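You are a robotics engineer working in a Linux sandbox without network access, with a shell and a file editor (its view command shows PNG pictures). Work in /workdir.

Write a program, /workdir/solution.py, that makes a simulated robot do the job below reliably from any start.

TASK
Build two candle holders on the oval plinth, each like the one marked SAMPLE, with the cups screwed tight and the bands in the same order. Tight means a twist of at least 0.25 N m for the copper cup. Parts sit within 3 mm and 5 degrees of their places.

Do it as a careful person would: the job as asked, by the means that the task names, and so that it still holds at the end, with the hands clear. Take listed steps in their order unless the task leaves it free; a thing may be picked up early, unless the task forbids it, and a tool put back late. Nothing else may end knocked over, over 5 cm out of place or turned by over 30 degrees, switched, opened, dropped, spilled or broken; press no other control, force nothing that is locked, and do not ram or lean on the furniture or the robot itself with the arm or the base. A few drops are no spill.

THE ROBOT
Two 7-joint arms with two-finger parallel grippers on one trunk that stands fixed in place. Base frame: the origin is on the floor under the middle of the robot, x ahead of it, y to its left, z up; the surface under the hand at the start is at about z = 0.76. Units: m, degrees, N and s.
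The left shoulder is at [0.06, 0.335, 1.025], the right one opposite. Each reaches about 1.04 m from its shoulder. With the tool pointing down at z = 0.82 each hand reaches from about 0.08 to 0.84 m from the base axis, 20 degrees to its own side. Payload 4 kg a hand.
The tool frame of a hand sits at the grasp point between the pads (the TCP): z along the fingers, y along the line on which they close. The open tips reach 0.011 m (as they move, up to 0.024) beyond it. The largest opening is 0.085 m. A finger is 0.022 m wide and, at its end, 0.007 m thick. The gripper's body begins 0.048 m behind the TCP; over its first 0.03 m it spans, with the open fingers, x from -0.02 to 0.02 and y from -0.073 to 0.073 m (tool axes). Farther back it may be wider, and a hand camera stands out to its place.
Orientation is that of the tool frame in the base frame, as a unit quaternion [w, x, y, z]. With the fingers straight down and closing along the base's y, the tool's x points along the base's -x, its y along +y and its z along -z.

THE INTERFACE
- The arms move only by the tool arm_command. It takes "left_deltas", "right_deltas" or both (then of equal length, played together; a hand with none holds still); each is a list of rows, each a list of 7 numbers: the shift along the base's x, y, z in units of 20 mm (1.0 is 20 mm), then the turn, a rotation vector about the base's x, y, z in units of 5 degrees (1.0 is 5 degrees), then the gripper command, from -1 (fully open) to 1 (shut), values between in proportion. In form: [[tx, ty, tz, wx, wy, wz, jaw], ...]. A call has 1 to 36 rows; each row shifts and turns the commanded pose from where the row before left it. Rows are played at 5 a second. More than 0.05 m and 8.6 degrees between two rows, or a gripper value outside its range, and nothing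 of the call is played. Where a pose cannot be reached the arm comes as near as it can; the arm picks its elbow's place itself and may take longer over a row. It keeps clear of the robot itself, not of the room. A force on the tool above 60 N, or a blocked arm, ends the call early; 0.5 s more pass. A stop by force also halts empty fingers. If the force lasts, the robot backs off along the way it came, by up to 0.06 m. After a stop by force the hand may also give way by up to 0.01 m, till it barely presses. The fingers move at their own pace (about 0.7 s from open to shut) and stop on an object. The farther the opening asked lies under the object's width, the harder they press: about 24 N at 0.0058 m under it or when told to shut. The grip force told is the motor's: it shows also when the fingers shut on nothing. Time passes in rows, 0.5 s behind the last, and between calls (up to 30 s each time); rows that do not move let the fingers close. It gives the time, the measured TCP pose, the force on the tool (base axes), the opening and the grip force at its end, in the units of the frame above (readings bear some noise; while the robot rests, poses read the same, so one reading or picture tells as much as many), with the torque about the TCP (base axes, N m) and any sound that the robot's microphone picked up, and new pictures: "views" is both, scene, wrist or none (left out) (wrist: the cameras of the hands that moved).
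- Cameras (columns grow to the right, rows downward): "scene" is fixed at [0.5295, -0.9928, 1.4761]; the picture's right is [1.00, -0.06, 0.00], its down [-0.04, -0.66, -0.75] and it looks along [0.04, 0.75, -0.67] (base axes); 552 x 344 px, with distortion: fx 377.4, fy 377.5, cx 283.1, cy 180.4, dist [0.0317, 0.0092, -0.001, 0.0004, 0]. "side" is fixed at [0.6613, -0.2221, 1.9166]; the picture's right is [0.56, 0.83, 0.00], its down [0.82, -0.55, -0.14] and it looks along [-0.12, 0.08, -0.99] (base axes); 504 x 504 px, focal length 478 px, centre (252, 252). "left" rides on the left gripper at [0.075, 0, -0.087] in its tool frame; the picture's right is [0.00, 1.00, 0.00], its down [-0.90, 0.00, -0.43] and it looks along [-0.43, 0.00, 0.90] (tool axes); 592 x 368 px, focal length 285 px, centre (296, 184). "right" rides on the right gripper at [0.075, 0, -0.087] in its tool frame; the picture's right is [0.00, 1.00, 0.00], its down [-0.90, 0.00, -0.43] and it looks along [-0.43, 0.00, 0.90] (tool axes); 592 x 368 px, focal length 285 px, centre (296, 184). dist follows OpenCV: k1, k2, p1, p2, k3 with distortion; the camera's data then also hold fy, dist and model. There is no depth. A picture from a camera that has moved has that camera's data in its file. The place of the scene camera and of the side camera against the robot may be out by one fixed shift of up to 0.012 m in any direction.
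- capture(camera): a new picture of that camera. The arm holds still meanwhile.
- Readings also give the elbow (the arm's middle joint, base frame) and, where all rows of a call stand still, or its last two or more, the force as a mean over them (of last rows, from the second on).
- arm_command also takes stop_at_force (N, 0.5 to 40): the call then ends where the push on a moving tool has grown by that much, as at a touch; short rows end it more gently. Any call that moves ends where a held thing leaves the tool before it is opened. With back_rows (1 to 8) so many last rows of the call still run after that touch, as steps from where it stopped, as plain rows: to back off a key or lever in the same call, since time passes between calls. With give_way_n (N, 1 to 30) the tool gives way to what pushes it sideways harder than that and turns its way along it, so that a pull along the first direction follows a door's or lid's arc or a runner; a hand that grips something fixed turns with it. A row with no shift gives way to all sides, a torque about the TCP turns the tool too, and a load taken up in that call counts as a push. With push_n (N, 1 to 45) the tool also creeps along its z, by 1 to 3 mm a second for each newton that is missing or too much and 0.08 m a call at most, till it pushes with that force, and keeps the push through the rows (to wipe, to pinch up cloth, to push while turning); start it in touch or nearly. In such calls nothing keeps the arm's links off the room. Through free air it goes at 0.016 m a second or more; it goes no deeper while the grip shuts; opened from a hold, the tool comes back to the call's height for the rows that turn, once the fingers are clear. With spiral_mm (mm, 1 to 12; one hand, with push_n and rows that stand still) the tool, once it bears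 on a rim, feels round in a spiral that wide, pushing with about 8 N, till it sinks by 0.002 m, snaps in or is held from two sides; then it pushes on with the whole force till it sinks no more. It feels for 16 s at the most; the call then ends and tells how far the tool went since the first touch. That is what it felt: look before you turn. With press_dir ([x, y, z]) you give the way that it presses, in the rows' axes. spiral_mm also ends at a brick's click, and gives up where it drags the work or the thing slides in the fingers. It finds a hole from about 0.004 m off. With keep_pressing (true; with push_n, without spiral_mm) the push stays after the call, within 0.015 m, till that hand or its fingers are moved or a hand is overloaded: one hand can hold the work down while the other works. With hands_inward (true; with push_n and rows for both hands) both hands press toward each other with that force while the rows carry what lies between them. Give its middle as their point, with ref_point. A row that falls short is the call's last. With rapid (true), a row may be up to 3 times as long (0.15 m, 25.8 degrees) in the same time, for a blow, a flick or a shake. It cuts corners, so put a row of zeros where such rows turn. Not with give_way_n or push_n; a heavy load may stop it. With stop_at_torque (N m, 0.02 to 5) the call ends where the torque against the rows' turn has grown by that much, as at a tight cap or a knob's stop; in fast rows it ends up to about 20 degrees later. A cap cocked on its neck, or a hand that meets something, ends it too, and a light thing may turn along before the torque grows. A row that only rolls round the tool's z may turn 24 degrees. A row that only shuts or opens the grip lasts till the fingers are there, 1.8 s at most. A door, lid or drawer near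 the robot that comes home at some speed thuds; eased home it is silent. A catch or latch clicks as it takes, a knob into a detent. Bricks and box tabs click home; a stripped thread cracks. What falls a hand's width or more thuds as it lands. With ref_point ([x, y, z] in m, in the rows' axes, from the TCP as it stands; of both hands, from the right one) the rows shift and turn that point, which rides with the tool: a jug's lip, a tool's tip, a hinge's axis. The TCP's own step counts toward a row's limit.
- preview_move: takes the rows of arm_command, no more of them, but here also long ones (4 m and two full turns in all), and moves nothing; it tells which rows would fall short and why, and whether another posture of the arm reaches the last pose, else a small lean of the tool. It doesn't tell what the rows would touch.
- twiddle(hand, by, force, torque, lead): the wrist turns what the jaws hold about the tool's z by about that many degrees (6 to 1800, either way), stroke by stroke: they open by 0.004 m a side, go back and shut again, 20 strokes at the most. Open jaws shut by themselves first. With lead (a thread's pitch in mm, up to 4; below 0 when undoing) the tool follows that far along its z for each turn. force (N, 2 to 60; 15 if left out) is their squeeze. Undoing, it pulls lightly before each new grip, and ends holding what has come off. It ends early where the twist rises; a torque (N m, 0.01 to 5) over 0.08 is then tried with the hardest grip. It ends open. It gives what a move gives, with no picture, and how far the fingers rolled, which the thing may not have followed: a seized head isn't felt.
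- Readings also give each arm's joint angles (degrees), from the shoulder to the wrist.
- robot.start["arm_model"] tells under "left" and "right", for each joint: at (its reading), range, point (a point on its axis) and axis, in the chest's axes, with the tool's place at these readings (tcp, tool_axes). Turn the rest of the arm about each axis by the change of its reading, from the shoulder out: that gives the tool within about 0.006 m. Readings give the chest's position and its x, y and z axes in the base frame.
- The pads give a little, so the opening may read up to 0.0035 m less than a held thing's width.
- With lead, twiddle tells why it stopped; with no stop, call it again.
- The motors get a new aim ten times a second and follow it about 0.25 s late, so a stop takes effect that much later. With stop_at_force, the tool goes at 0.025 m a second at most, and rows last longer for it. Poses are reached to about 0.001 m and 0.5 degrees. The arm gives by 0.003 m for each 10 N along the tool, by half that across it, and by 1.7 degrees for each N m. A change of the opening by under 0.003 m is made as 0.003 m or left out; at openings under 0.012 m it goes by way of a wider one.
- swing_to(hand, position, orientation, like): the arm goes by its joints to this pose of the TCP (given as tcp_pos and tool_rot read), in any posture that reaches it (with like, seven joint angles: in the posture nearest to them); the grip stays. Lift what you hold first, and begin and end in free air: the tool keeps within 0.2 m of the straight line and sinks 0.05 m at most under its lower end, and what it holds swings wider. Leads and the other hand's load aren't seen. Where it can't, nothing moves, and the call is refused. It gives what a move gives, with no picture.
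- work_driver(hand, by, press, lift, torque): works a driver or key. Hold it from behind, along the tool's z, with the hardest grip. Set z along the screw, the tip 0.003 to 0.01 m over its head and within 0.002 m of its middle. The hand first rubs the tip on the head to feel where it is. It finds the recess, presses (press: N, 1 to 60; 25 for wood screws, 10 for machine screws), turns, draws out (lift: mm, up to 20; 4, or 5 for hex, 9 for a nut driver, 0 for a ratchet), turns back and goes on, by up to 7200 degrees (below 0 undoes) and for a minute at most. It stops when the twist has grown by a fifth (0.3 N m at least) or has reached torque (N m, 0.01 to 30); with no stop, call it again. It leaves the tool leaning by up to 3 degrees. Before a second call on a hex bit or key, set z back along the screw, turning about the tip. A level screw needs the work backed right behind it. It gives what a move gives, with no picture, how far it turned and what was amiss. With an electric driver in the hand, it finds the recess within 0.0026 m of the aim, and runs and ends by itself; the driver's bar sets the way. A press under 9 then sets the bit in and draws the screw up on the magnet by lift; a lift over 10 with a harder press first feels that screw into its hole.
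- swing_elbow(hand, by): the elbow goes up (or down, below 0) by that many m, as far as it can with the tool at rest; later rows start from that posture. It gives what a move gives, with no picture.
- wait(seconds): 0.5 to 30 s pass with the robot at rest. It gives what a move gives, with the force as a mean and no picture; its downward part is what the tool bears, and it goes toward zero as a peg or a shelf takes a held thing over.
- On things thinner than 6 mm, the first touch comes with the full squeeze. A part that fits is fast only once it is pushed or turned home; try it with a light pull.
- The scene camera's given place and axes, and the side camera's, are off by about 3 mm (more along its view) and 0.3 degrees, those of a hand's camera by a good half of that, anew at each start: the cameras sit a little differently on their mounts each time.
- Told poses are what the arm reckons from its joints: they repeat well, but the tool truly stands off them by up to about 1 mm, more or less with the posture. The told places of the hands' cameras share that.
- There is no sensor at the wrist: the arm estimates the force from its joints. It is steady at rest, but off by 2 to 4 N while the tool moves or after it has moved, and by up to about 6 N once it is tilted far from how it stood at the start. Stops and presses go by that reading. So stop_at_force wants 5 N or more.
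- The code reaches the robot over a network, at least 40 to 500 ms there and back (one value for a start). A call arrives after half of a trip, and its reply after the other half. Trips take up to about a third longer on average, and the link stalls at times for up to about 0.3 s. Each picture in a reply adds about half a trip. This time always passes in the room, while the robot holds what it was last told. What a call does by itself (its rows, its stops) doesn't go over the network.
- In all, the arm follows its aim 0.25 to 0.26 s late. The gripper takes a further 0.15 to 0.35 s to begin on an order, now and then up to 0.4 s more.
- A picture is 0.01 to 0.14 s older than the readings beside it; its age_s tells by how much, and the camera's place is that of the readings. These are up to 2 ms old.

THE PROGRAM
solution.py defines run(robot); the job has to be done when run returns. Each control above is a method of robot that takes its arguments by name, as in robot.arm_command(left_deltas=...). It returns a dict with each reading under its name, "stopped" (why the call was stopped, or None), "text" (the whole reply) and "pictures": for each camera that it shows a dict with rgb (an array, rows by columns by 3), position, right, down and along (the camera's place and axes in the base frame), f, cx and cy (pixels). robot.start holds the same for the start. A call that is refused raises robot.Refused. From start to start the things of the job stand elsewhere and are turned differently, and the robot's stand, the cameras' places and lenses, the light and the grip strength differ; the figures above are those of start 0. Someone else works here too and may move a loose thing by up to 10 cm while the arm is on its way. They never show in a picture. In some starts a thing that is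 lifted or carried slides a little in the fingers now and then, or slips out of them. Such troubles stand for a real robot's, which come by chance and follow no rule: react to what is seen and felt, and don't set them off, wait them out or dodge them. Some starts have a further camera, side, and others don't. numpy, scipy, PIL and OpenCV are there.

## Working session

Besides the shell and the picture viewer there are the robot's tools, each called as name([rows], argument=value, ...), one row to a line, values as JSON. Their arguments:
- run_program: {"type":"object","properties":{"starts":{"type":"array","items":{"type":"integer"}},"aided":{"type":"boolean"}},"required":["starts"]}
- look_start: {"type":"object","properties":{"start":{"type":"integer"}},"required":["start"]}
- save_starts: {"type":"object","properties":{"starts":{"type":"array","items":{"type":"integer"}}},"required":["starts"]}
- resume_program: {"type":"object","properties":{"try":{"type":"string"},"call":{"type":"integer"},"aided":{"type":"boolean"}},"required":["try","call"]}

Start 0 reads:
time: 0.0
left_tcp_pos: [0.4224, 0.182, 1.0963]
left_tool_rot: [0.0, 0.0, 1.0, 0.0]
left_force: [0.0, 0.0, 0.0]
left_torque: [0.0, 0.0, 0.0]
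left_finger_gap: 0.085
left_gripper_force: 0.0
left_joint angles: [-1.0, 12.9, -29.6, 84.4, 6.4, 84.3, 151.4]
left_elbow: [0.1511, 0.338, 1.436]
right_tcp_pos: [0.4933, -0.2276, 1.0102]
right_tool_rot: [0.001, 0.0, 1.0, -0.001]
right_force: [0.0, 0.0, 0.0]
right_torque: [0.0, 0.0, 0.0]
right_finger_gap: 0.085
right_gripper_force: 0.1
right_joint angles: [-24.6, 33.2, -62.7, 86.7, 29.9, 78.3, 139.6]
right_elbow: [0.261, -0.4321, 1.3797]
chest position: [-0.0001, 0.0, 1.025]
chest axes: [[1.0, -0.0002, 0.0], [0.0002, 1.0, 0.0], [0.0, 0.0, 1.0]]
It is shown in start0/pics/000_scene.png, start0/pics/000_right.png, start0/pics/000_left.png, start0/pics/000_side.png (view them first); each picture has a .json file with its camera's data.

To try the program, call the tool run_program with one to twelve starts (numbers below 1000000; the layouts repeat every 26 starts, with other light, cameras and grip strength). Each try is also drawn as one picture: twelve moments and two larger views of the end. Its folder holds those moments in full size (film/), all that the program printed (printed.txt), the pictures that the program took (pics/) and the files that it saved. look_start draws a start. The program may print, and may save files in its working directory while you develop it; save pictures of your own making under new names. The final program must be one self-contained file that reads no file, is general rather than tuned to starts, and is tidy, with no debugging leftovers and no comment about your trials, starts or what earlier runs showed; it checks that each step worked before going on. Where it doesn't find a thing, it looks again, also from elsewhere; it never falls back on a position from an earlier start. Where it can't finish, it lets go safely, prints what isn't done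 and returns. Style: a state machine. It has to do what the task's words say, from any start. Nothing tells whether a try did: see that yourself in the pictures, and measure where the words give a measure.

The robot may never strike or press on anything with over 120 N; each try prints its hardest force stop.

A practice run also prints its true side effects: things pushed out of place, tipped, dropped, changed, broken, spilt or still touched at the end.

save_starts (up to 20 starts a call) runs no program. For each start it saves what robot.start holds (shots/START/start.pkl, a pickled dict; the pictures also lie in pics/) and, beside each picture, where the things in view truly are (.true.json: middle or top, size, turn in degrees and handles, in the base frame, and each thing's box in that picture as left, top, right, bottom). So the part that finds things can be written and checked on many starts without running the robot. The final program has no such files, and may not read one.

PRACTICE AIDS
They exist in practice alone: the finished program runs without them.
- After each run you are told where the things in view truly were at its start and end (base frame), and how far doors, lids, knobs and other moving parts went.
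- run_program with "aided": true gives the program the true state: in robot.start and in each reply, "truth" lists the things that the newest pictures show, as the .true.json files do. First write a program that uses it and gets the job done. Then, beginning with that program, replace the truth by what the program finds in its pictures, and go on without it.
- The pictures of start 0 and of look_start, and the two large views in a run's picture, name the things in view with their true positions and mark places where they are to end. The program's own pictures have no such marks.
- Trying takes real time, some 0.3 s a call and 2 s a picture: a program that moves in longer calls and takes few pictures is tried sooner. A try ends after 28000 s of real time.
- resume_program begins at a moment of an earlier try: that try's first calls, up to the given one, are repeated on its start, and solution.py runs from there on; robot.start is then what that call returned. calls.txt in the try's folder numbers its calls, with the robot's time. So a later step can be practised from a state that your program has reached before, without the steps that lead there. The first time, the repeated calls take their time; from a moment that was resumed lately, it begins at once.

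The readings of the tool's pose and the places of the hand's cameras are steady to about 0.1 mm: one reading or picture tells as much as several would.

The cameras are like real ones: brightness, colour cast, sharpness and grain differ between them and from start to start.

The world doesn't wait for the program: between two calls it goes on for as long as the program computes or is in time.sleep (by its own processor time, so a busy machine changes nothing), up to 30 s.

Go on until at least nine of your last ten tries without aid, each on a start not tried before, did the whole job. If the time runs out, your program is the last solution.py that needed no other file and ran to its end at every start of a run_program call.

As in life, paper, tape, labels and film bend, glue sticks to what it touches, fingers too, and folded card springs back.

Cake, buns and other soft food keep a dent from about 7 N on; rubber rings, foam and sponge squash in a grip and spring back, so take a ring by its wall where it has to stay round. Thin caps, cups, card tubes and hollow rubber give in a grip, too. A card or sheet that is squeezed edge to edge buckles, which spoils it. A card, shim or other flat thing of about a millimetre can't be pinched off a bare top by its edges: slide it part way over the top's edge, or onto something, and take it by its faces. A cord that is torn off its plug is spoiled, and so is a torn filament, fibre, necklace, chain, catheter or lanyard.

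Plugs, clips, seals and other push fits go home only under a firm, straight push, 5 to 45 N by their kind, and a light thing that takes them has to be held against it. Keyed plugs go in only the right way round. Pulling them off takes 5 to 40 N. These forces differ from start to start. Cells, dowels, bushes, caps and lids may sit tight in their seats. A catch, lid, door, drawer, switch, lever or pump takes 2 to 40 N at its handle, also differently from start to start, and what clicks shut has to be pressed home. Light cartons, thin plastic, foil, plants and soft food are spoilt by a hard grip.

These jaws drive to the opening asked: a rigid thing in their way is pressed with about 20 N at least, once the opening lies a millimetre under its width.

```bash
cd /workdir; ls -laR . | head -50; for f in start0/pics/*.json; do echo $f; cat $f; echo; done; nproc; free -g; python3 -c "import cv2, scipy, numpy; print(cv2.__version__, scipy.__version__, numpy.__version__)"; pip list 2>/dev/null
```

```text
.:
total 16
drwxr-xr-x  4 agent agent 4096 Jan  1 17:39 .
drwxr-xr-x 22 root  root  4096 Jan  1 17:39 ..
drwxr-xr-x  2 agent agent 4096 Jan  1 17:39 pics
drwxr-xr-x  3 agent agent 4096 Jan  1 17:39 start0

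./pics:
total 8
drwxr-xr-x 2 agent agent 4096 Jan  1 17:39 .
drwxr-xr-x 4 agent agent 4096 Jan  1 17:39 ..

./start0:
total 12
drwxr-xr-x 3 agent agent 4096 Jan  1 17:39 .
drwxr-xr-x 4 agent agent 4096 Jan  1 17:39 ..
drwxr-xr-x 2 agent agent 4096 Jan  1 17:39 pics

./start0/pics:
total 1480
drwxr-xr-x 2 agent agent   4096 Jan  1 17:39 .
drwxr-xr-x 3 agent agent   4096 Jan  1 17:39 ..
-rw-r--r-- 1 agent agent    196 Jan  1  1970 000_left.json
-rw-r--r-- 1 agent agent 340542 Jan  1  1970 000_left.png
-rw-r--r-- 1 agent agent    194 Jan  1  1970 000_right.json
-rw-r--r-- 1 agent agent 369689 Jan  1  1970 000_right.png
-rw-r--r-- 1 agent agent    275 Jan  1  1970 000_scene.json
-rw-r--r-- 1 agent agent 345988 Jan  1  1970 000_scene.png
-rw-r--r-- 1 agent agent    198 Jan  1  1970 000_side.json
-rw-r--r-- 1 agent agent 425636 Jan  1  1970 000_side.png
start0/pics/000_left.json
{"position": [0.3478, 0.1819, 1.1837], "right": [-0.0003, 1.0, 0.0007], "down": [0.9026, -0.0001, 0.4306], "along": [0.4306, 0.0008, -0.9026], "f": 284.8, "cx": 296.0, "cy": 184.0, "age_s": 0.093}
start0/pics/000_right.json
{"position": [0.4171, -0.2279, 1.097], "right": [-0.0008, 1.0, 0.0002], "down": [0.9021, 0.0005, 0.4316], "along": [0.4316, 0.0005, -0.9021], "f": 284.8, "cx": 296.0, "cy": 184.0, "age_s": 0.09}
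start0/pics/000_scene.json
{"position": [0.5295, -0.9928, 1.4761], "right": [0.9984, -0.0571, 0.0], "down": [-0.038, -0.6643, -0.7465], "along": [0.0426, 0.7453, -0.6654], "f": 377.4, "cx": 283.1, "cy": 180.4, "fy": 377.5, "dist": [0.0317, 0.0092, -0.001, 0.0004, 0], "model": "radial", "age_s": 0.107}
start0/pics/000_side.json
{"position": [0.6613, -0.2221, 1.9166], "right": [0.5564, 0.8309, 0.0], "down": [0.8224, -0.5507, -0.1425], "along": [-0.1184, 0.0793, -0.9898], "f": 477.5, "cx": 252.0, "cy": 252.0, "age_s": 0.115}
2
               total        used        free      shared  buff/cache   available
Mem:               3           0           3           0           0           3
Swap:              0           0           0
4.12.0 1.16.1 2.3.5
```

View /workdir/start0/pics/000_scene.png

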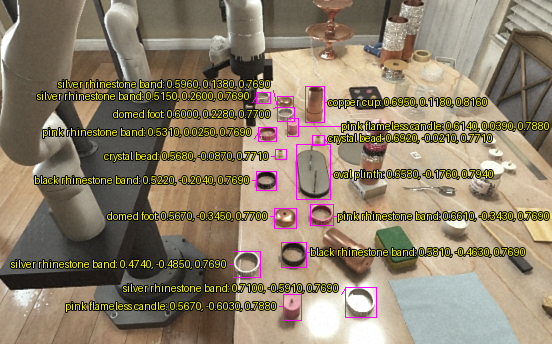

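View /workdir/start0/pics/000_right.png

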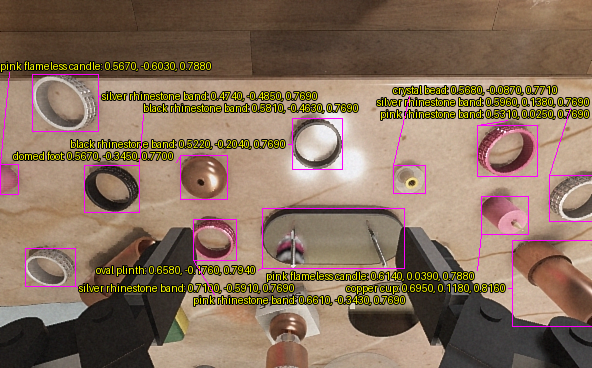

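View /workdir/start0/pics/000_left.png

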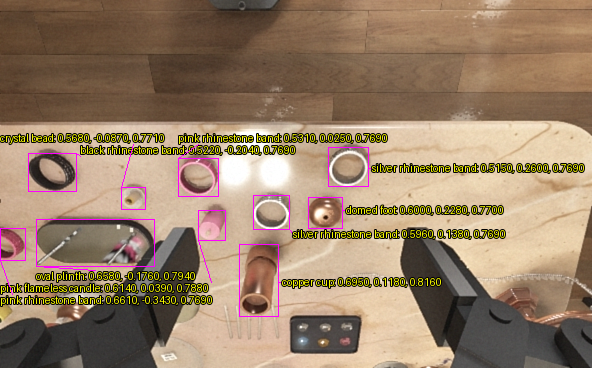

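View /workdir/start0/pics/000_side.png

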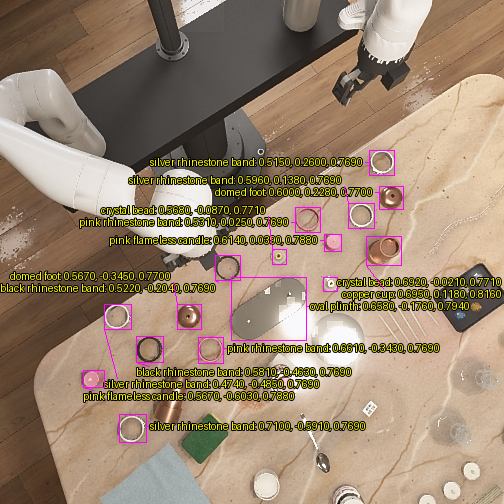

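save_starts(starts=[0,1,2,3,4,5,6,7,8,9,10,11,12])

```text
shots/0: start.pkl, pics/000_scene.true.json, pics/000_right.true.json, pics/000_left.true.json, pics/000_side.true.json
shots/1: start.pkl, pics/000_scene.true.json, pics/000_right.true.json, pics/000_left.true.json, pics/000_side.true.json
shots/2: start.pkl, pics/000_scene.true.json, pics/000_right.true.json, pics/000_left.true.json, pics/000_side.true.json
shots/3: start.pkl, pics/000_scene.true.json, pics/000_right.true.json, pics/000_left.true.json, pics/000_side.true.json
shots/4: start.pkl, pics/000_scene.true.json, pics/000_right.true.json, pics/000_left.true.json, pics/000_side.true.json
shots/5: start.pkl, pics/000_scene.true.json, pics/000_right.true.json, pics/000_left.true.json, pics/000_side.true.json
shots/6: start.pkl, pics/000_scene.true.json, pics/000_right.true.json, pics/000_left.true.json, pics/000_side.true.json
shots/7: start.pkl, pics/000_scene.true.json, pics/000_right.true.json, pics/000_left.true.json, pics/000_side.true.json
shots/8: start.pkl, pics/000_scene.true.json, pics/000_right.true.json, pics/000_left.true.json, pics/000_side.true.json
shots/9: start.pkl, pics/000_scene.true.json, pics/000_right.true.json, pics/000_left.true.json, pics/000_side.true.json
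shots/10: start.pkl, pics/000_scene.true.json, pics/000_right.true.json, pics/000_left.true.json, pics/000_side.true.json
shots/11: start.pkl, pics/000_scene.true.json, pics/000_right.true.json, pics/000_left.true.json, pics/000_side.true.json
shots/12: start.pkl, pics/000_scene.true.json, pics/000_right.true.json, pics/000_left.true.json, pics/000_side.true.json
```

```bash
cd /workdir; ls -R shots/0; cat shots/0/pics/000_side.true.json; python3 -c "
import pickle
s=pickle.load(open('shots/0/start.pkl','rb'))
for k,v in s.items():
    if k=='pictures':
        for c,p in v.items(): print(c,{a:(b if a!='rgb' else b.shape) for a,b in p.items()})
    else: print(k,repr(v))
"
```

```text
shots/0:
pics
start.pkl

shots/0/pics:
000_left.json
000_left.png
000_left.true.json
000_right.json
000_right.png
000_right.true.json
000_scene.json
000_scene.png
000_scene.true.json
000_side.json
000_side.png
000_side.true.json
{"time_s": 0.0, "things": [{"name": "oval plinth", "centre": [0.658, -0.176, 0.794], "size": [0.198, 0.086, 0.067], "yaw": 90.0, "tilt": 0, "foot_top_z": [0.76, 0.827], "box": [231, 277, 306, 340]}, {"name": "domed foot", "centre": [0.6, 0.228, 0.77], "size": [0.057, 0.057, 0.02], "yaw": -3.0, "tilt": 0, "foot_top_z": [0.76, 0.78], "box": [379, 186, 403, 209]}, {"name": "crystal bead", "centre": [0.692, -0.021, 0.771], "size": [0.036, 0.034, 0.022], "yaw": -7.0, "tilt": 0, "foot_top_z": [0.76, 0.782], "box": [323, 277, 337, 291]}, {"name": "silver rhinestone band", "centre": [0.515, 0.26, 0.769], "size": [0.059, 0.059, 0.018], "yaw": 67.0, "tilt": 0, "foot_top_z": [0.76, 0.778], "box": [369, 150, 394, 175]}, {"name": "black rhinestone band", "centre": [0.522, -0.204, 0.769], "size": [0.059, 0.059, 0.018], "yaw": 113.0, "tilt": 0, "foot_top_z": [0.76, 0.778], "box":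 [215, 255, 240, 280]}, {"name": "pink rhinestone band", "centre": [0.531, 0.025, 0.769], "size": [0.059, 0.059, 0.018], "yaw": 43.0, "tilt": 0, "foot_top_z": [0.76, 0.778], "box": [295, 207, 320, 232]}, {"name": "silver rhinestone band", "centre": [0.596, 0.138, 0.769], "size": [0.059, 0.059, 0.018], "yaw": -122.0, "tilt": 0, "foot_top_z": [0.76, 0.778], "box": [348, 203, 374, 228]}, {"name": "pink flameless candle", "centre": [0.614, 0.039, 0.788], "size": [0.035, 0.034, 0.056], "yaw": -99.0, "tilt": 0, "foot_top_z": [0.76, 0.816], "box": [324, 234, 341, 251]}, {"name": "domed foot", "centre": [0.567, -0.345, 0.77], "size": [0.057, 0.057, 0.02], "yaw": -148.0, "tilt": 0, "foot_top_z": [0.76, 0.78], "box": [177, 304, 201, 329]}, {"name": "crystal bead", "centre": [0.568, -0.087, 0.771], "size": [0.036, 0.034, 0.022], "yaw": -71.0, "tilt": 0, "foot_top_z": [0.76, 0.782], "box": [272, 249, 286, 264]}, {"name": "silver rhinestone band", "centre": [0.71, -0.591, 0.769], "size": [0.059, 0.059, 0.018], "yaw": -47.0, "tilt": 0, "foot_top_z": [0.76, 0.778], "box": [119, 414, 146, 442]}, {"name": "black rhinestone band", "centre": [0.581, -0.463, 0.769], "size": [0.059, 0.059, 0.018], "yaw": 122.0, "tilt": 0, "foot_top_z": [0.76, 0.778], "box": [136, 336, 163, 362]}, {"name": "pink rhinestone band", "centre": [0.661, -0.343, 0.769], "size": [0.059, 0.059, 0.018], "yaw": -109.0, "tilt": 0, "foot_top_z": [0.76, 0.778], "box": [198, 337, 223, 363]}, {"name": "silver rhinestone band", "centre": [0.474, -0.485, 0.769], "size": [0.059, 0.059, 0.018], "yaw": -144.0, "tilt": 0, "foot_top_z": [0.76, 0.778], "box": [104, 304, 131, 329]}, {"name": "pink flameless candle", "centre": [0.567, -0.603, 0.788], "size": [0.035, 0.034, 0.056], "yaw": -50.0, "tilt": 0, "foot_top_z": [0.76, 0.816],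 "box": [83, 370, 104, 387]}, {"name": "copper cup", "centre": [0.695, 0.118, 0.816], "size": [0.057, 0.057, 0.113], "yaw": -68.0, "tilt": 0, "foot_top_z": [0.76, 0.873], "box": [366, 236, 401, 265]}]}stopped None
text 'time: 0.0\nleft_tcp_pos: [0.4224, 0.182, 1.0963]\nleft_tool_rot: [0.0, 0.0, 1.0, 0.0]\nleft_force: [0.0, 0.0, 0.0]\nleft_torque: [0.0, 0.0, 0.0]\nleft_finger_gap: 0.085\nleft_gripper_force: 0.0\nleft_joint angles: [-1.0, 12.9, -29.6, 84.4, 6.4, 84.3, 151.4]\nleft_elbow: [0.1511, 0.338, 1.436]\nright_tcp_pos: [0.4933, -0.2276, 1.0102]\nright_tool_rot: [0.001, 0.0, 1.0, -0.001]\nright_force: [0.0, 0.0, 0.0]\nright_torque: [0.0, 0.0, 0.0]\nright_finger_gap: 0.085\nright_gripper_force: 0.1\nright_joint angles: [-24.6, 33.2, -62.7, 86.7, 29.9, 78.3, 139.6]\nright_elbow: [0.261, -0.4321, 1.3797]\nchest position: [-0.0001, 0.0, 1.025]\nchest axes: [[1.0, -0.0002, 0.0], [0.0002, 1.0, 0.0], [0.0, 0.0, 1.0]]'
time 0.0
left_tcp_pos [0.4224, 0.182, 1.0963]
left_tool_rot [0.0, 0.0, 1.0, 0.0]
left_force [0.0, 0.0, 0.0]
left_torque [0.0, 0.0, 0.0]
left_finger_gap 0.085
left_gripper_force 0.0
left_joint angles [-1.0, 12.9, -29.6, 84.4, 6.4, 84.3, 151.4]
left_elbow [0.1511, 0.338, 1.436]
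right_tcp_pos [0.4933, -0.2276, 1.0102]
right_tool_rot [0.001, 0.0, 1.0, -0.001]
right_force [0.0, 0.0, 0.0]
right_torque [0.0, 0.0, 0.0]
right_finger_gap 0.085
right_gripper_force 0.1
right_joint angles [-24.6, 33.2, -62.7, 86.7, 29.9, 78.3, 139.6]
right_elbow [0.261, -0.4321, 1.3797]
chest position [-0.0001, 0.0, 1.025]
chest axes [[1.0, -0.0002, 0.0], [0.0002, 1.0, 0.0], [0.0, 0.0, 1.0]]
scene {'position': array([ 0.5295, -0.9928,  1.4761]), 'right': array([ 0.9984, -0.0571,  0.    ]), 'down': array([-0.038 , -0.6643, -0.7465]), 'along': array([ 0.0426,  0.7453, -0.6654]), 'f': 377.4, 'cx': 283.1, 'cy': 180.4, 'fy': 377.5, 'dist': array([ 0.0317,  0.0092, -0.001 ,  0.0004,  0.    ]), 'model': 'radial', 'age_s': 0.107, 'rgb': (344, 552, 3)}
right {'position': array([ 0.4171, -0.2279,  1.097 ]), 'right': array([-8.e-04,  1.e+00,  2.e-04]), 'down': array([9.021e-01, 5.000e-04, 4.316e-01]), 'along': array([ 4.316e-01,  5.000e-04, -9.021e-01]), 'f': 284.8, 'cx': 296.0, 'cy': 184.0, 'age_s': 0.09, 'rgb': (368, 592, 3)}
left {'position': array([0.3478, 0.1819, 1.1837]), 'right': array([-3.e-04,  1.e+00,  7.e-04]), 'down': array([ 9.026e-01, -1.000e-04,  4.306e-01]), 'along': array([ 4.306e-01,  8.000e-04, -9.026e-01]), 'f': 284.8, 'cx': 296.0, 'cy': 184.0, 'age_s': 0.093, 'rgb': (368, 592, 3)}
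side {'position': array([ 0.6613, -0.2221,  1.9166]), 'right': array([0.5564, 0.8309, 0.    ]), 'down': array([ 0.8224, -0.5507, -0.1425]), 'along': array([-0.1184,  0.0793, -0.9898]), 'f': 477.5, 'cx': 252.0, 'cy': 252.0, 'age_s': 0.115, 'rgb': (504, 504, 3)}
arm_model {'left': {'at': [-0.98, 12.9, -29.57, 84.38, 6.36, 84.34, 151.41], 'range': [[-175.0, 175.0], [-126.0, 126.0], [-175.0, 175.0], [2.0, 145.0], [-175.0, 175.0], [-117.0, 117.0], [-175.0, 175.0]], 'point': [[0.06, 0.33, -0.1284], [0.0599, 0.3354, 0.0], [0.1068, 0.3426, 0.2051], [0.1508, 0.3378, 0.4108], [0.3299, 0.2329, 0.3912], [0.4224, 0.1823, 0.3808], [0.4225, 0.1821, 0.2133]], 'axis': [[0.0, 0.0, -1.0], [-0.0171, 0.9999, 0.0], [0.2233, 0.0038, 0.9748], [0.466, 0.8779, -0.1102], [0.8739, -0.4762, -0.0978], [0.4785, 0.8781, 0.0001], [0.0007, -0.0003, -1.0]], 'slides': [False, False, False, False, False, False, False], 'tcp': [0.4226, 0.1821, 0.0713], 'tool_axes': [[-1.0, -0.0001, -0.0007], [-0.0001, 1.0, -0.0003], [0.0007, -0.0003, -1.0]]}, 'right': {'at': [-24.56, 33.19, -62.74, 86.67, 29.92, 78.31, 139.6], 'range': [[-175.0, 175.0], [-126.0, 126.0], [-175.0, 175.0], [2.0, 145.0], [-175.0, 175.0], [-117.0, 117.0], [-175.0, 175.0]], 'point': [[0.06, -0.33, -0.1284], [0.0578, -0.3349, 0.0], [0.1599, -0.3886, 0.1761], [0.2615, -0.4318, 0.3552], [0.4139, -0.2948, 0.3163], [0.4928, -0.2275, 0.2949], [0.493, -0.2275, 0.1275]], 'axis': [[0.0, 0.0, 1.0], [0.4156, 0.9095, 0.0], [-0.4979, 0.2275, -0.8368], [-0.4862, 0.7258, 0.4866], [-0.7458, -0.6349, 0.2017], [-0.6486, 0.7612, -0.0022], [-0.0021, 0.0011, 1.0]], 'slides': [False, False, False, False, False, False, False], 'tcp': [0.4933, -0.2277, -0.0146], 'tool_axes': [[-1.0, -0.0005, -0.0021], [-0.0005, 1.0, -0.0011], [0.0021, -0.0011, -1.0]]}}
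```

save_starts(starts=[13,14,15,16,17,18,19,20,21,22,23,24,25])

```text
shots/13: start.pkl, pics/000_scene.true.json, pics/000_right.true.json, pics/000_left.true.json, pics/000_side.true.json
shots/14: start.pkl, pics/000_scene.true.json, pics/000_right.true.json, pics/000_left.true.json, pics/000_side.true.json
shots/15: start.pkl, pics/000_scene.true.json, pics/000_right.true.json, pics/000_left.true.json, pics/000_side.true.json
shots/16: start.pkl, pics/000_scene.true.json, pics/000_right.true.json, pics/000_left.true.json, pics/000_side.true.json
shots/17: start.pkl, pics/000_scene.true.json, pics/000_right.true.json, pics/000_left.true.json, pics/000_side.true.json
shots/18: start.pkl, pics/000_scene.true.json, pics/000_right.true.json, pics/000_left.true.json, pics/000_side.true.json
shots/19: start.pkl, pics/000_scene.true.json, pics/000_right.true.json, pics/000_left.true.json, pics/000_side.true.json
shots/20: start.pkl, pics/000_scene.true.json, pics/000_right.true.json, pics/000_left.true.json, pics/000_side.true.json
shots/21: start.pkl, pics/000_scene.true.json, pics/000_right.true.json, pics/000_left.true.json, pics/000_side.true.json
shots/22: start.pkl, pics/000_scene.true.json, pics/000_right.true.json, pics/000_left.true.json, pics/000_side.true.json
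shots/23: start.pkl, pics/000_scene.true.json, pics/000_right.true.json, pics/000_left.true.json, pics/000_side.true.json
shots/24: start.pkl, pics/000_scene.true.json, pics/000_right.true.json, pics/000_left.true.json, pics/000_side.true.json
shots/25: start.pkl, pics/000_scene.true.json, pics/000_right.true.json, pics/000_left.true.json, pics/000_side.true.json
```

```bash
cd /workdir; mkdir -p tools view; cat > tools/summ.py <<'E'
import json,glob,os,pickle
for s in range(26):
    th={}
    cams=[]
    for f in sorted(glob.glob(f'shots/{s}/pics/*.true.json')):
        cams.append(os.path.basename(f)[4:-10])
        for t in json.load(open(f))['things']:
            th[(t['name'],tuple(t['centre']))]=t
    st=pickle.load(open(f'shots/{s}/start.pkl','rb'))
    print('==',s,cams,st['left_tcp_pos'],st['right_tcp_pos'],st['chest position'])
    for k in sorted(th):
        t=th[k]
        print('   ',t['name'],t['centre'],t['size'],t['yaw'],t['tilt'],t['foot_top_z'], {a:b for a,b in t.items() if a not in ('name','centre','size','yaw','tilt','foot_top_z','box')} or '')
E
python3 tools/summ.py > view/summ.txt; head -110 view/summ.txt; grep == view/summ.txt
```

```text
== 0 ['left', 'right', 'scene', 'side'] [0.4224, 0.182, 1.0963] [0.4933, -0.2276, 1.0102] [-0.0001, 0.0, 1.025]
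    black rhinestone band [0.522, -0.204, 0.769] [0.059, 0.059, 0.018] 113.0 0 [0.76, 0.778] 
    black rhinestone band [0.581, -0.463, 0.769] [0.059, 0.059, 0.018] 122.0 0 [0.76, 0.778] 
    copper cup [0.695, 0.118, 0.816] [0.057, 0.057, 0.113] -68.0 0 [0.76, 0.873] 
    crystal bead [0.568, -0.087, 0.771] [0.036, 0.034, 0.022] -71.0 0 [0.76, 0.782] 
    crystal bead [0.692, -0.021, 0.771] [0.036, 0.034, 0.022] -7.0 0 [0.76, 0.782] 
    domed foot [0.567, -0.345, 0.77] [0.057, 0.057, 0.02] -148.0 0 [0.76, 0.78] 
    domed foot [0.6, 0.228, 0.77] [0.057, 0.057, 0.02] -3.0 0 [0.76, 0.78] 
    oval plinth [0.658, -0.176, 0.794] [0.198, 0.086, 0.067] 90.0 0 [0.76, 0.827] 
    pink flameless candle [0.567, -0.603, 0.788] [0.035, 0.034, 0.056] -50.0 0 [0.76, 0.816] 
    pink flameless candle [0.614, 0.039, 0.788] [0.035, 0.034, 0.056] -99.0 0 [0.76, 0.816] 
    pink rhinestone band [0.531, 0.025, 0.769] [0.059, 0.059, 0.018] 43.0 0 [0.76, 0.778] 
    pink rhinestone band [0.661, -0.343, 0.769] [0.059, 0.059, 0.018] -109.0 0 [0.76, 0.778] 
    silver rhinestone band [0.474, -0.485, 0.769] [0.059, 0.059, 0.018] -144.0 0 [0.76, 0.778] 
    silver rhinestone band [0.515, 0.26, 0.769] [0.059, 0.059, 0.018] 67.0 0 [0.76, 0.778] 
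    silver rhinestone band [0.596, 0.138, 0.769] [0.059, 0.059, 0.018] -122.0 0 [0.76, 0.778] 
    silver rhinestone band [0.71, -0.591, 0.769] [0.059, 0.059, 0.018] -47.0 0 [0.76, 0.778] 
== 1 ['left', 'right', 'scene', 'side'] [0.467, 0.2777, 1.0212] [0.4414, -0.1305, 1.0683] [-0.0001, 0.0, 1.0249]
    black rhinestone band [0.549, -0.151, 0.769] [0.059, 0.059, 0.018] 4.0 0 [0.76, 0.778] 
    black rhinestone band [0.593, 0.273, 0.769] [0.059, 0.059, 0.018] 162.0 0 [0.76, 0.778] 
    copper cup [0.718, 0.164, 0.787] [0.057, 0.057, 0.113] 67.0 93 [0.756, 0.819] 
    crystal bead [0.539, 0.06, 0.771] [0.036, 0.034, 0.022] 114.0 0 [0.76, 0.782] 
    crystal bead [0.655, 0.058, 0.771] [0.036, 0.034, 0.022] 173.0 0 [0.76, 0.782] 
    domed foot [0.499, -0.304, 0.77] [0.057, 0.057, 0.02] 51.0 0 [0.76, 0.78] 
    domed foot [0.568, 0.137, 0.77] [0.057, 0.057, 0.02] -171.0 0 [0.76, 0.78] 
    oval plinth [0.64, -0.095, 0.794] [0.198, 0.086, 0.067] -90.0 0 [0.76, 0.827] 
    pink flameless candle [0.593, -0.497, 0.788] [0.035, 0.034, 0.056] -4.0 0 [0.76, 0.816] 
    pink flameless candle [0.715, -0.134, 0.788] [0.035, 0.034, 0.056] 170.0 0 [0.76, 0.816] 
    pink rhinestone band [0.522, -0.044, 0.769] [0.059, 0.059, 0.018] 125.0 0 [0.76, 0.778] 
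    pink rhinestone band [0.676, -0.271, 0.769] [0.059, 0.059, 0.018] -74.0 0 [0.76, 0.778] 
    silver rhinestone band [0.498, 0.253, 0.769] [0.059, 0.059, 0.018] 56.0 0 [0.76, 0.778] 
    silver rhinestone band [0.54, 0.389, 0.769] [0.059, 0.059, 0.018] 79.0 0 [0.76, 0.778] 
    silver rhinestone band [0.545, -0.419, 0.769] [0.059, 0.059, 0.018] -137.0 0 [0.76, 0.778] 
    silver rhinestone band [0.587, -0.247, 0.769] [0.059, 0.059, 0.018] 81.0 0 [0.76, 0.778] 
== 2 ['left', 'right', 'scene', 'side'] [0.5128, 0.1802, 1.04] [0.4168, -0.1953, 1.1053] [0.0002, -0.0001, 1.0248]
    black rhinestone band [0.654, -0.41, 0.769] [0.059, 0.059, 0.018] -162.0 0 [0.76, 0.778] 
    black rhinestone band [0.733, 0.046, 0.769] [0.059, 0.059, 0.018] 14.0 0 [0.76, 0.778] 
    copper cup [0.756, 0.224, 0.787] [0.057, 0.057, 0.113] -4.0 93 [0.756, 0.819] 
    crystal bead [0.602, -0.24, 0.771] [0.036, 0.034, 0.022] -172.0 0 [0.76, 0.782] 
    crystal bead [0.624, -0.051, 0.771] [0.036, 0.034, 0.022] 164.0 0 [0.76, 0.782] 
    domed foot [0.545, -0.385, 0.77] [0.057, 0.057, 0.02] -88.0 0 [0.76, 0.78] 
    domed foot [0.709, 0.305, 0.77] [0.057, 0.057, 0.02] -87.0 0 [0.76, 0.78] 
    oval plinth [0.731, -0.137, 0.794] [0.198, 0.086, 0.067] -91.0 0 [0.76, 0.827] 
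    pink flameless candle [0.645, -0.303, 0.788] [0.035, 0.034, 0.056] 38.0 0 [0.76, 0.816] 
    pink flameless candle [0.656, 0.046, 0.788] [0.035, 0.034, 0.056] -56.0 0 [0.76, 0.816] 
    pink rhinestone band [0.579, 0.105, 0.769] [0.059, 0.059, 0.018] -81.0 0 [0.76, 0.778] 
    pink rhinestone band [0.748, -0.316, 0.769] [0.059, 0.059, 0.018] -37.0 0 [0.76, 0.778] 
    silver rhinestone band [0.543, -0.464, 0.769] [0.059, 0.059, 0.018] -175.0 0 [0.76, 0.778] 
    silver rhinestone band [0.544, -0.001, 0.769] [0.059, 0.059, 0.018] -133.0 0 [0.76, 0.778] 
    silver rhinestone band [0.59, 0.233, 0.769] [0.059, 0.059, 0.018] -123.0 0 [0.76, 0.778] 
    silver rhinestone band [0.748, -0.434, 0.769] [0.059, 0.059, 0.018] 45.0 0 [0.76, 0.778] 
== 3 ['left', 'right', 'scene', 'side'] [0.4625, 0.2861, 1.0519] [0.4444, -0.1166, 1.0679] [0.0002, -0.0001, 1.0247]
    black rhinestone band [0.507, -0.195, 0.769] [0.059, 0.059, 0.018] -6.0 0 [0.76, 0.778] 
    black rhinestone band [0.652, 0.12, 0.769] [0.059, 0.059, 0.018] -90.0 0 [0.76, 0.778] 
    copper cup [0.505, 0.337, 0.787] [0.057, 0.057, 0.113] 53.0 93 [0.756, 0.819] 
    crystal bead [0.579, 0.101, 0.771] [0.036, 0.034, 0.022] 19.0 0 [0.76, 0.782] 
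    crystal bead [0.653, -0.19, 0.771] [0.036, 0.034, 0.022] -29.0 0 [0.76, 0.782] 
    domed foot [0.456, -0.29, 0.77] [0.057, 0.057, 0.02] 121.0 0 [0.76, 0.78] 
    domed foot [0.493, 0.002, 0.77] [0.057, 0.057, 0.02] -21.0 0 [0.76, 0.78] 
    oval plinth [0.59, -0.045, 0.794] [0.198, 0.086, 0.067] -90.0 0 [0.76, 0.827] 
    pink flameless candle [0.486, -0.098, 0.788] [0.035, 0.034, 0.056] -154.0 0 [0.76, 0.816] 
    pink flameless candle [0.551, -0.301, 0.788] [0.035, 0.034, 0.056] 101.0 0 [0.76, 0.816] 
    pink rhinestone band [0.472, 0.17, 0.769] [0.059, 0.059, 0.018] 2.0 0 [0.76, 0.778] 
    pink rhinestone band [0.637, -0.276, 0.769] [0.059, 0.059, 0.018] 5.0 0 [0.76, 0.778] 
    silver rhinestone band [0.44, -0.374, 0.769] [0.059, 0.059, 0.018] 86.0 0 [0.76, 0.778] 
    silver rhinestone band [0.586, 0.207, 0.769] [0.059, 0.059, 0.018] -165.0 0 [0.76, 0.778] 
    silver rhinestone band [0.65, -0.368, 0.769] [0.059, 0.059, 0.018] -73.0 0 [0.76, 0.778] 
    silver rhinestone band [0.65, 0.317, 0.769] [0.059, 0.059, 0.018] -117.0 0 [0.76, 0.778] 
== 4 ['left', 'right', 'scene', 'side'] [0.4631, 0.284, 1.0721] [0.452, -0.0832, 1.0774] [0.0001, -0.0002, 1.0249]
    black rhinestone band [0.664, -0.091, 0.769] [0.059, 0.059, 0.018] 28.0 0 [0.76, 0.778] 
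    black rhinestone band [0.679, 0.152, 0.769] [0.059, 0.059, 0.018] 75.0 0 [0.76, 0.778] 
    copper cup [0.786, 0.306, 0.787] [0.057, 0.057, 0.113] -134.0 93 [0.756, 0.819] 
    crystal bead [0.55, 0.024, 0.771] [0.036, 0.034, 0.022] -41.0 0 [0.76, 0.782] 
    crystal bead [0.672, -0.313, 0.771] [0.036, 0.034, 0.022] 56.0 0 [0.76, 0.782] 
    domed foot [0.667, 0.33, 0.77] [0.057, 0.057, 0.02] -10.0 0 [0.76, 0.78] 
    domed foot [0.768, -0.071, 0.77] [0.057, 0.057, 0.02] 173.0 0 [0.76, 0.78] 
    oval plinth [0.691, 0.033, 0.794] [0.198, 0.086, 0.067] -179.0 0 [0.76, 0.827] 
    pink flameless candle [0.584, 0.153, 0.788] [0.035, 0.034, 0.056] -162.0 0 [0.76, 0.816] 
    pink flameless candle [0.63, -0.186, 0.788] [0.035, 0.034, 0.056] 175.0 0 [0.76, 0.816] 
    pink rhinestone band [0.516, -0.063, 0.769] [0.059, 0.059, 0.018] -157.0 0 [0.76, 0.778] 
    pink rhinestone band [0.609, 0.443, 0.769] [0.059, 0.059, 0.018] 69.0 0 [0.76, 0.778] 
    silver rhinestone band [0.524, -0.149, 0.769] [0.059, 0.059, 0.018] -91.0 0 [0.76, 0.778] 
    silver rhinestone band [0.581, -0.262, 0.769] [0.059, 0.059, 0.018] -81.0 0 [0.76, 0.778] 
    silver rhinestone band [0.586, 0.324, 0.769] [0.059, 0.059, 0.018] 176.0 0 [0.76, 0.778] 
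    silver rhinestone band [0.735, 0.479, 0.769] [0.059, 0.059, 0.018] -157.0 0 [0.76, 0.778] 
== 5 ['left', 'right', 'scene', 'side'] [0.4124, 0.2038, 1.0937] [0.5052, -0.2001, 1.0032] [0.0, -0.0001, 1.0247]
    black rhinestone band [0.508, -0.262, 0.769] [0.059, 0.059, 0.018] -83.0 0 [0.76, 0.778] 
    black rhinestone band [0.709, 0.103, 0.769] [0.059, 0.059, 0.018] -12.0 0 [0.76, 0.778] 
    copper cup [0.726, 0.209, 0.787] [0.057, 0.057, 0.113] -156.0 93 [0.756, 0.819] 
    crystal bead [0.546, 0.07, 0.771] [0.036, 0.034, 0.022] -102.0 0 [0.76, 0.782] 
    crystal bead [0.692, -0.265, 0.771] [0.036, 0.034, 0.022] -74.0 0 [0.76, 0.782] 
    domed foot [0.58, -0.378, 0.77] [0.057, 0.057, 0.02] -1.0 0 [0.76, 0.78] 
    domed foot [0.685, 0.368, 0.77] [0.057, 0.057, 0.02] -87.0 0 [0.76, 0.78] 
    oval plinth [0.553, -0.099, 0.794] [0.198, 0.086, 0.067] 68.0 0 [0.76, 0.827] 
    pink flameless candle [0.542, 0.198, 0.788] [0.035, 0.034, 0.056] 22.0 0 [0.76, 0.816] 
    pink flameless candle [0.608, -0.262, 0.788] [0.035, 0.034, 0.056] 35.0 0 [0.76, 0.816] 
    pink rhinestone band [0.625, 0.171, 0.769] [0.059, 0.059, 0.018] -2.0 0 [0.76, 0.778] 
    pink rhinestone band [0.682, -0.15, 0.769] [0.059, 0.059, 0.018] -95.0 0 [0.76, 0.778] 
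    silver rhinestone band [0.496, -0.401, 0.769] [0.059, 0.059, 0.018] -153.0 0 [0.76, 0.778] 
    silver rhinestone band [0.544, 0.372, 0.769] [0.059, 0.059, 0.018] -86.0 0 [0.76, 0.778] 
    silver rhinestone band [0.595, 0.285, 0.769] [0.059, 0.059, 0.018] -95.0 0 [0.76, 0.778] 
    silver rhinestone band [0.612, -0.504, 0.769] [0.059, 0.059, 0.018] -168.0 0 [0.76, 0.778] 
== 6 ['left', 'right', 'scene', 'side'] [0.4967, 0.2199, 1.0221] [0.4213, -0.1859, 1.1127] [0.0, -0.0, 1.0248]
    black rhinestone band [0.586, -0.237, 0.769] [0.059, 0.059, 0.018] -78.0 0 [0.76, 0.778] 
    black rhinestone band [0.74, 0.054, 0.769] [0.059, 0.059, 0.018] -171.0 0 [0.76, 0.778] 
    copper cup [0.755, 0.255, 0.816] [0.057, 0.057, 0.113] -86.0 0 [0.76, 0.873] 
    crystal bead [0.566, -0.129, 0.771] [0.036, 0.034, 0.022] 152.0 0 [0.76, 0.782] 
    crystal bead [0.585, 0.069, 0.771] [0.036, 0.034, 0.022] -170.0 0 [0.76, 0.782] 
    domed foot [0.55, -0.402, 0.77] [0.057, 0.057, 0.02] -148.0 0 [0.76, 0.78] 
    domed foot [0.562, -0.027, 0.77] [0.057, 0.057, 0.02] -101.0 0 [0.76, 0.78] 
== 0 ['left', 'right', 'scene', 'side'] [0.4224, 0.182, 1.0963] [0.4933, -0.2276, 1.0102] [-0.0001, 0.0, 1.025]
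== 1 ['left', 'right', 'scene', 'side'] [0.467, 0.2777, 1.0212] [0.4414, -0.1305, 1.0683] [-0.0001, 0.0, 1.0249]
== 2 ['left', 'right', 'scene', 'side'] [0.5128, 0.1802, 1.04] [0.4168, -0.1953, 1.1053] [0.0002, -0.0001, 1.0248]
== 3 ['left', 'right', 'scene', 'side'] [0.4625, 0.2861, 1.0519] [0.4444, -0.1166, 1.0679] [0.0002, -0.0001, 1.0247]
== 4 ['left', 'right', 'scene', 'side'] [0.4631, 0.284, 1.0721] [0.452, -0.0832, 1.0774] [0.0001, -0.0002, 1.0249]
== 5 ['left', 'right', 'scene', 'side'] [0.4124, 0.2038, 1.0937] [0.5052, -0.2001, 1.0032] [0.0, -0.0001, 1.0247]
== 6 ['left', 'right', 'scene', 'side'] [0.4967, 0.2199, 1.0221] [0.4213, -0.1859, 1.1127] [0.0, -0.0, 1.0248]
== 7 ['left', 'right', 'scene', 'side'] [0.4441, 0.1199, 1.0896] [0.4632, -0.2836, 1.05] [0.0001, 0.0001, 1.0248]
== 8 ['left', 'right', 'scene', 'side'] [0.4686, 0.2753, 1.0573] [0.4512, -0.0876, 1.0933] [0.0, -0.0003, 1.0248]
== 9 ['left', 'right', 'scene', 'side'] [0.5055, 0.1997, 1.0188] [0.4777, -0.2597, 1.0423] [0.0001, -0.0001, 1.0248]
== 10 ['left', 'right', 'scene', 'side'] [0.5177, 0.1654, 1.025] [0.4916, -0.2314, 1.0426] [0.0001, -0.0001, 1.0247]
== 11 ['left', 'right', 'scene', 'side'] [0.553, 0.5101, 1.0052] [0.3733, -0.0502, 1.0651] [0.0, -0.0, 1.0249]
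== 12 ['left', 'right', 'scene', 'side'] [0.5214, 0.3489, 1.0298] [0.4492, -0.0972, 1.0467] [0.0001, -0.0002, 1.0247]
== 13 ['left', 'right', 'scene', 'side'] [0.4715, 0.2712, 1.0866] [0.5084, -0.1911, 1.0189] [0.0, -0.0002, 1.0248]
== 14 ['left', 'right', 'scene', 'side'] [0.4818, 0.2519, 1.0634] [0.515, -0.1741, 1.0182] [0.0, -0.0, 1.0249]
== 15 ['left', 'right', 'scene', 'side'] [0.5104, 0.1856, 1.0404] [0.4687, -0.2744, 1.0513] [0.0001, 0.0001, 1.0249]
== 16 ['left', 'right', 'scene', 'side'] [0.4244, 0.1773, 1.0632] [0.4957, -0.2231, 1.0437] [0.0001, 0.0001, 1.0246]
== 17 ['left', 'right', 'scene', 'side'] [0.5326, 0.2719, 1.0306] [0.5023, -0.2067, 1.0145] [0.0, -0.0001, 1.0248]
== 18 ['left', 'right', 'scene', 'side'] [0.4603, 0.2896, 1.0543] [0.4995, -0.2138, 1.0333] [0.0, 0.0001, 1.0248]
== 19 ['left', 'right', 'scene', 'side'] [0.4788, 0.2572, 1.0725] [0.4249, -0.1763, 1.1089] [0.0001, -0.0001, 1.0249]
== 20 ['left', 'right', 'scene', 'side'] [0.4726, 0.2685, 1.0913] [0.5325, -0.1108, 1.0229] [-0.0001, 0.0, 1.0246]
== 21 ['left', 'right', 'scene', 'side'] [0.4702, 0.2724, 1.0035] [0.5177, -0.1644, 1.0422] [-0.0001, -0.0002, 1.0247]
== 22 ['left', 'right', 'scene', 'side'] [0.5026, 0.2072, 1.0371] [0.4103, -0.2086, 1.083] [0.0, 0.0, 1.0249]
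== 23 ['left', 'right', 'scene', 'side'] [0.4028, 0.2209, 1.1102] [0.4952, -0.2247, 1.0471] [-0.0, 0.0001, 1.0248]
== 24 ['left', 'right', 'scene', 'side'] [0.4309, 0.16, 1.0564] [0.4317, -0.158, 1.0524] [0.0001, 0.0, 1.0248]
== 25 ['left', 'right', 'scene', 'side'] [0.5269, 0.133, 1.0128] [0.4421, -0.3161, 1.0609] [0.0001, -0.0, 1.0249]
```

```bash
cd /workdir; cat > tools/sheet.py <<'E'
import sys,pickle,numpy as np,cv2
def sheet(s,scale=1.6):
    st=pickle.load(open(f'shots/{s}/start.pkl','rb'))
    ims=[]
    for c in ['scene','side','left','right']:
        p=st.get(c) or st.get('pictures',{}).get(c)
        im=np.zeros((504,600,3),np.uint8)
        if p is not None:
            r=p['rgb'][:504,:600]; im[:r.shape[0],:r.shape[1]]=r
        ims.append(im)
    o=np.vstack([np.hstack(ims[:2]),np.hstack(ims[2:])[:400]])
    o=cv2.resize(o,None,fx=scale,fy=scale,interpolation=cv2.INTER_CUBIC)
    cv2.imwrite(f'view/sheet{s}.png',o[:,:,::-1])
for s in sys.argv[1:]: sheet(int(s))
E
python3 tools/sheet.py $(seq 0 25)
```

```text
(no output)
```

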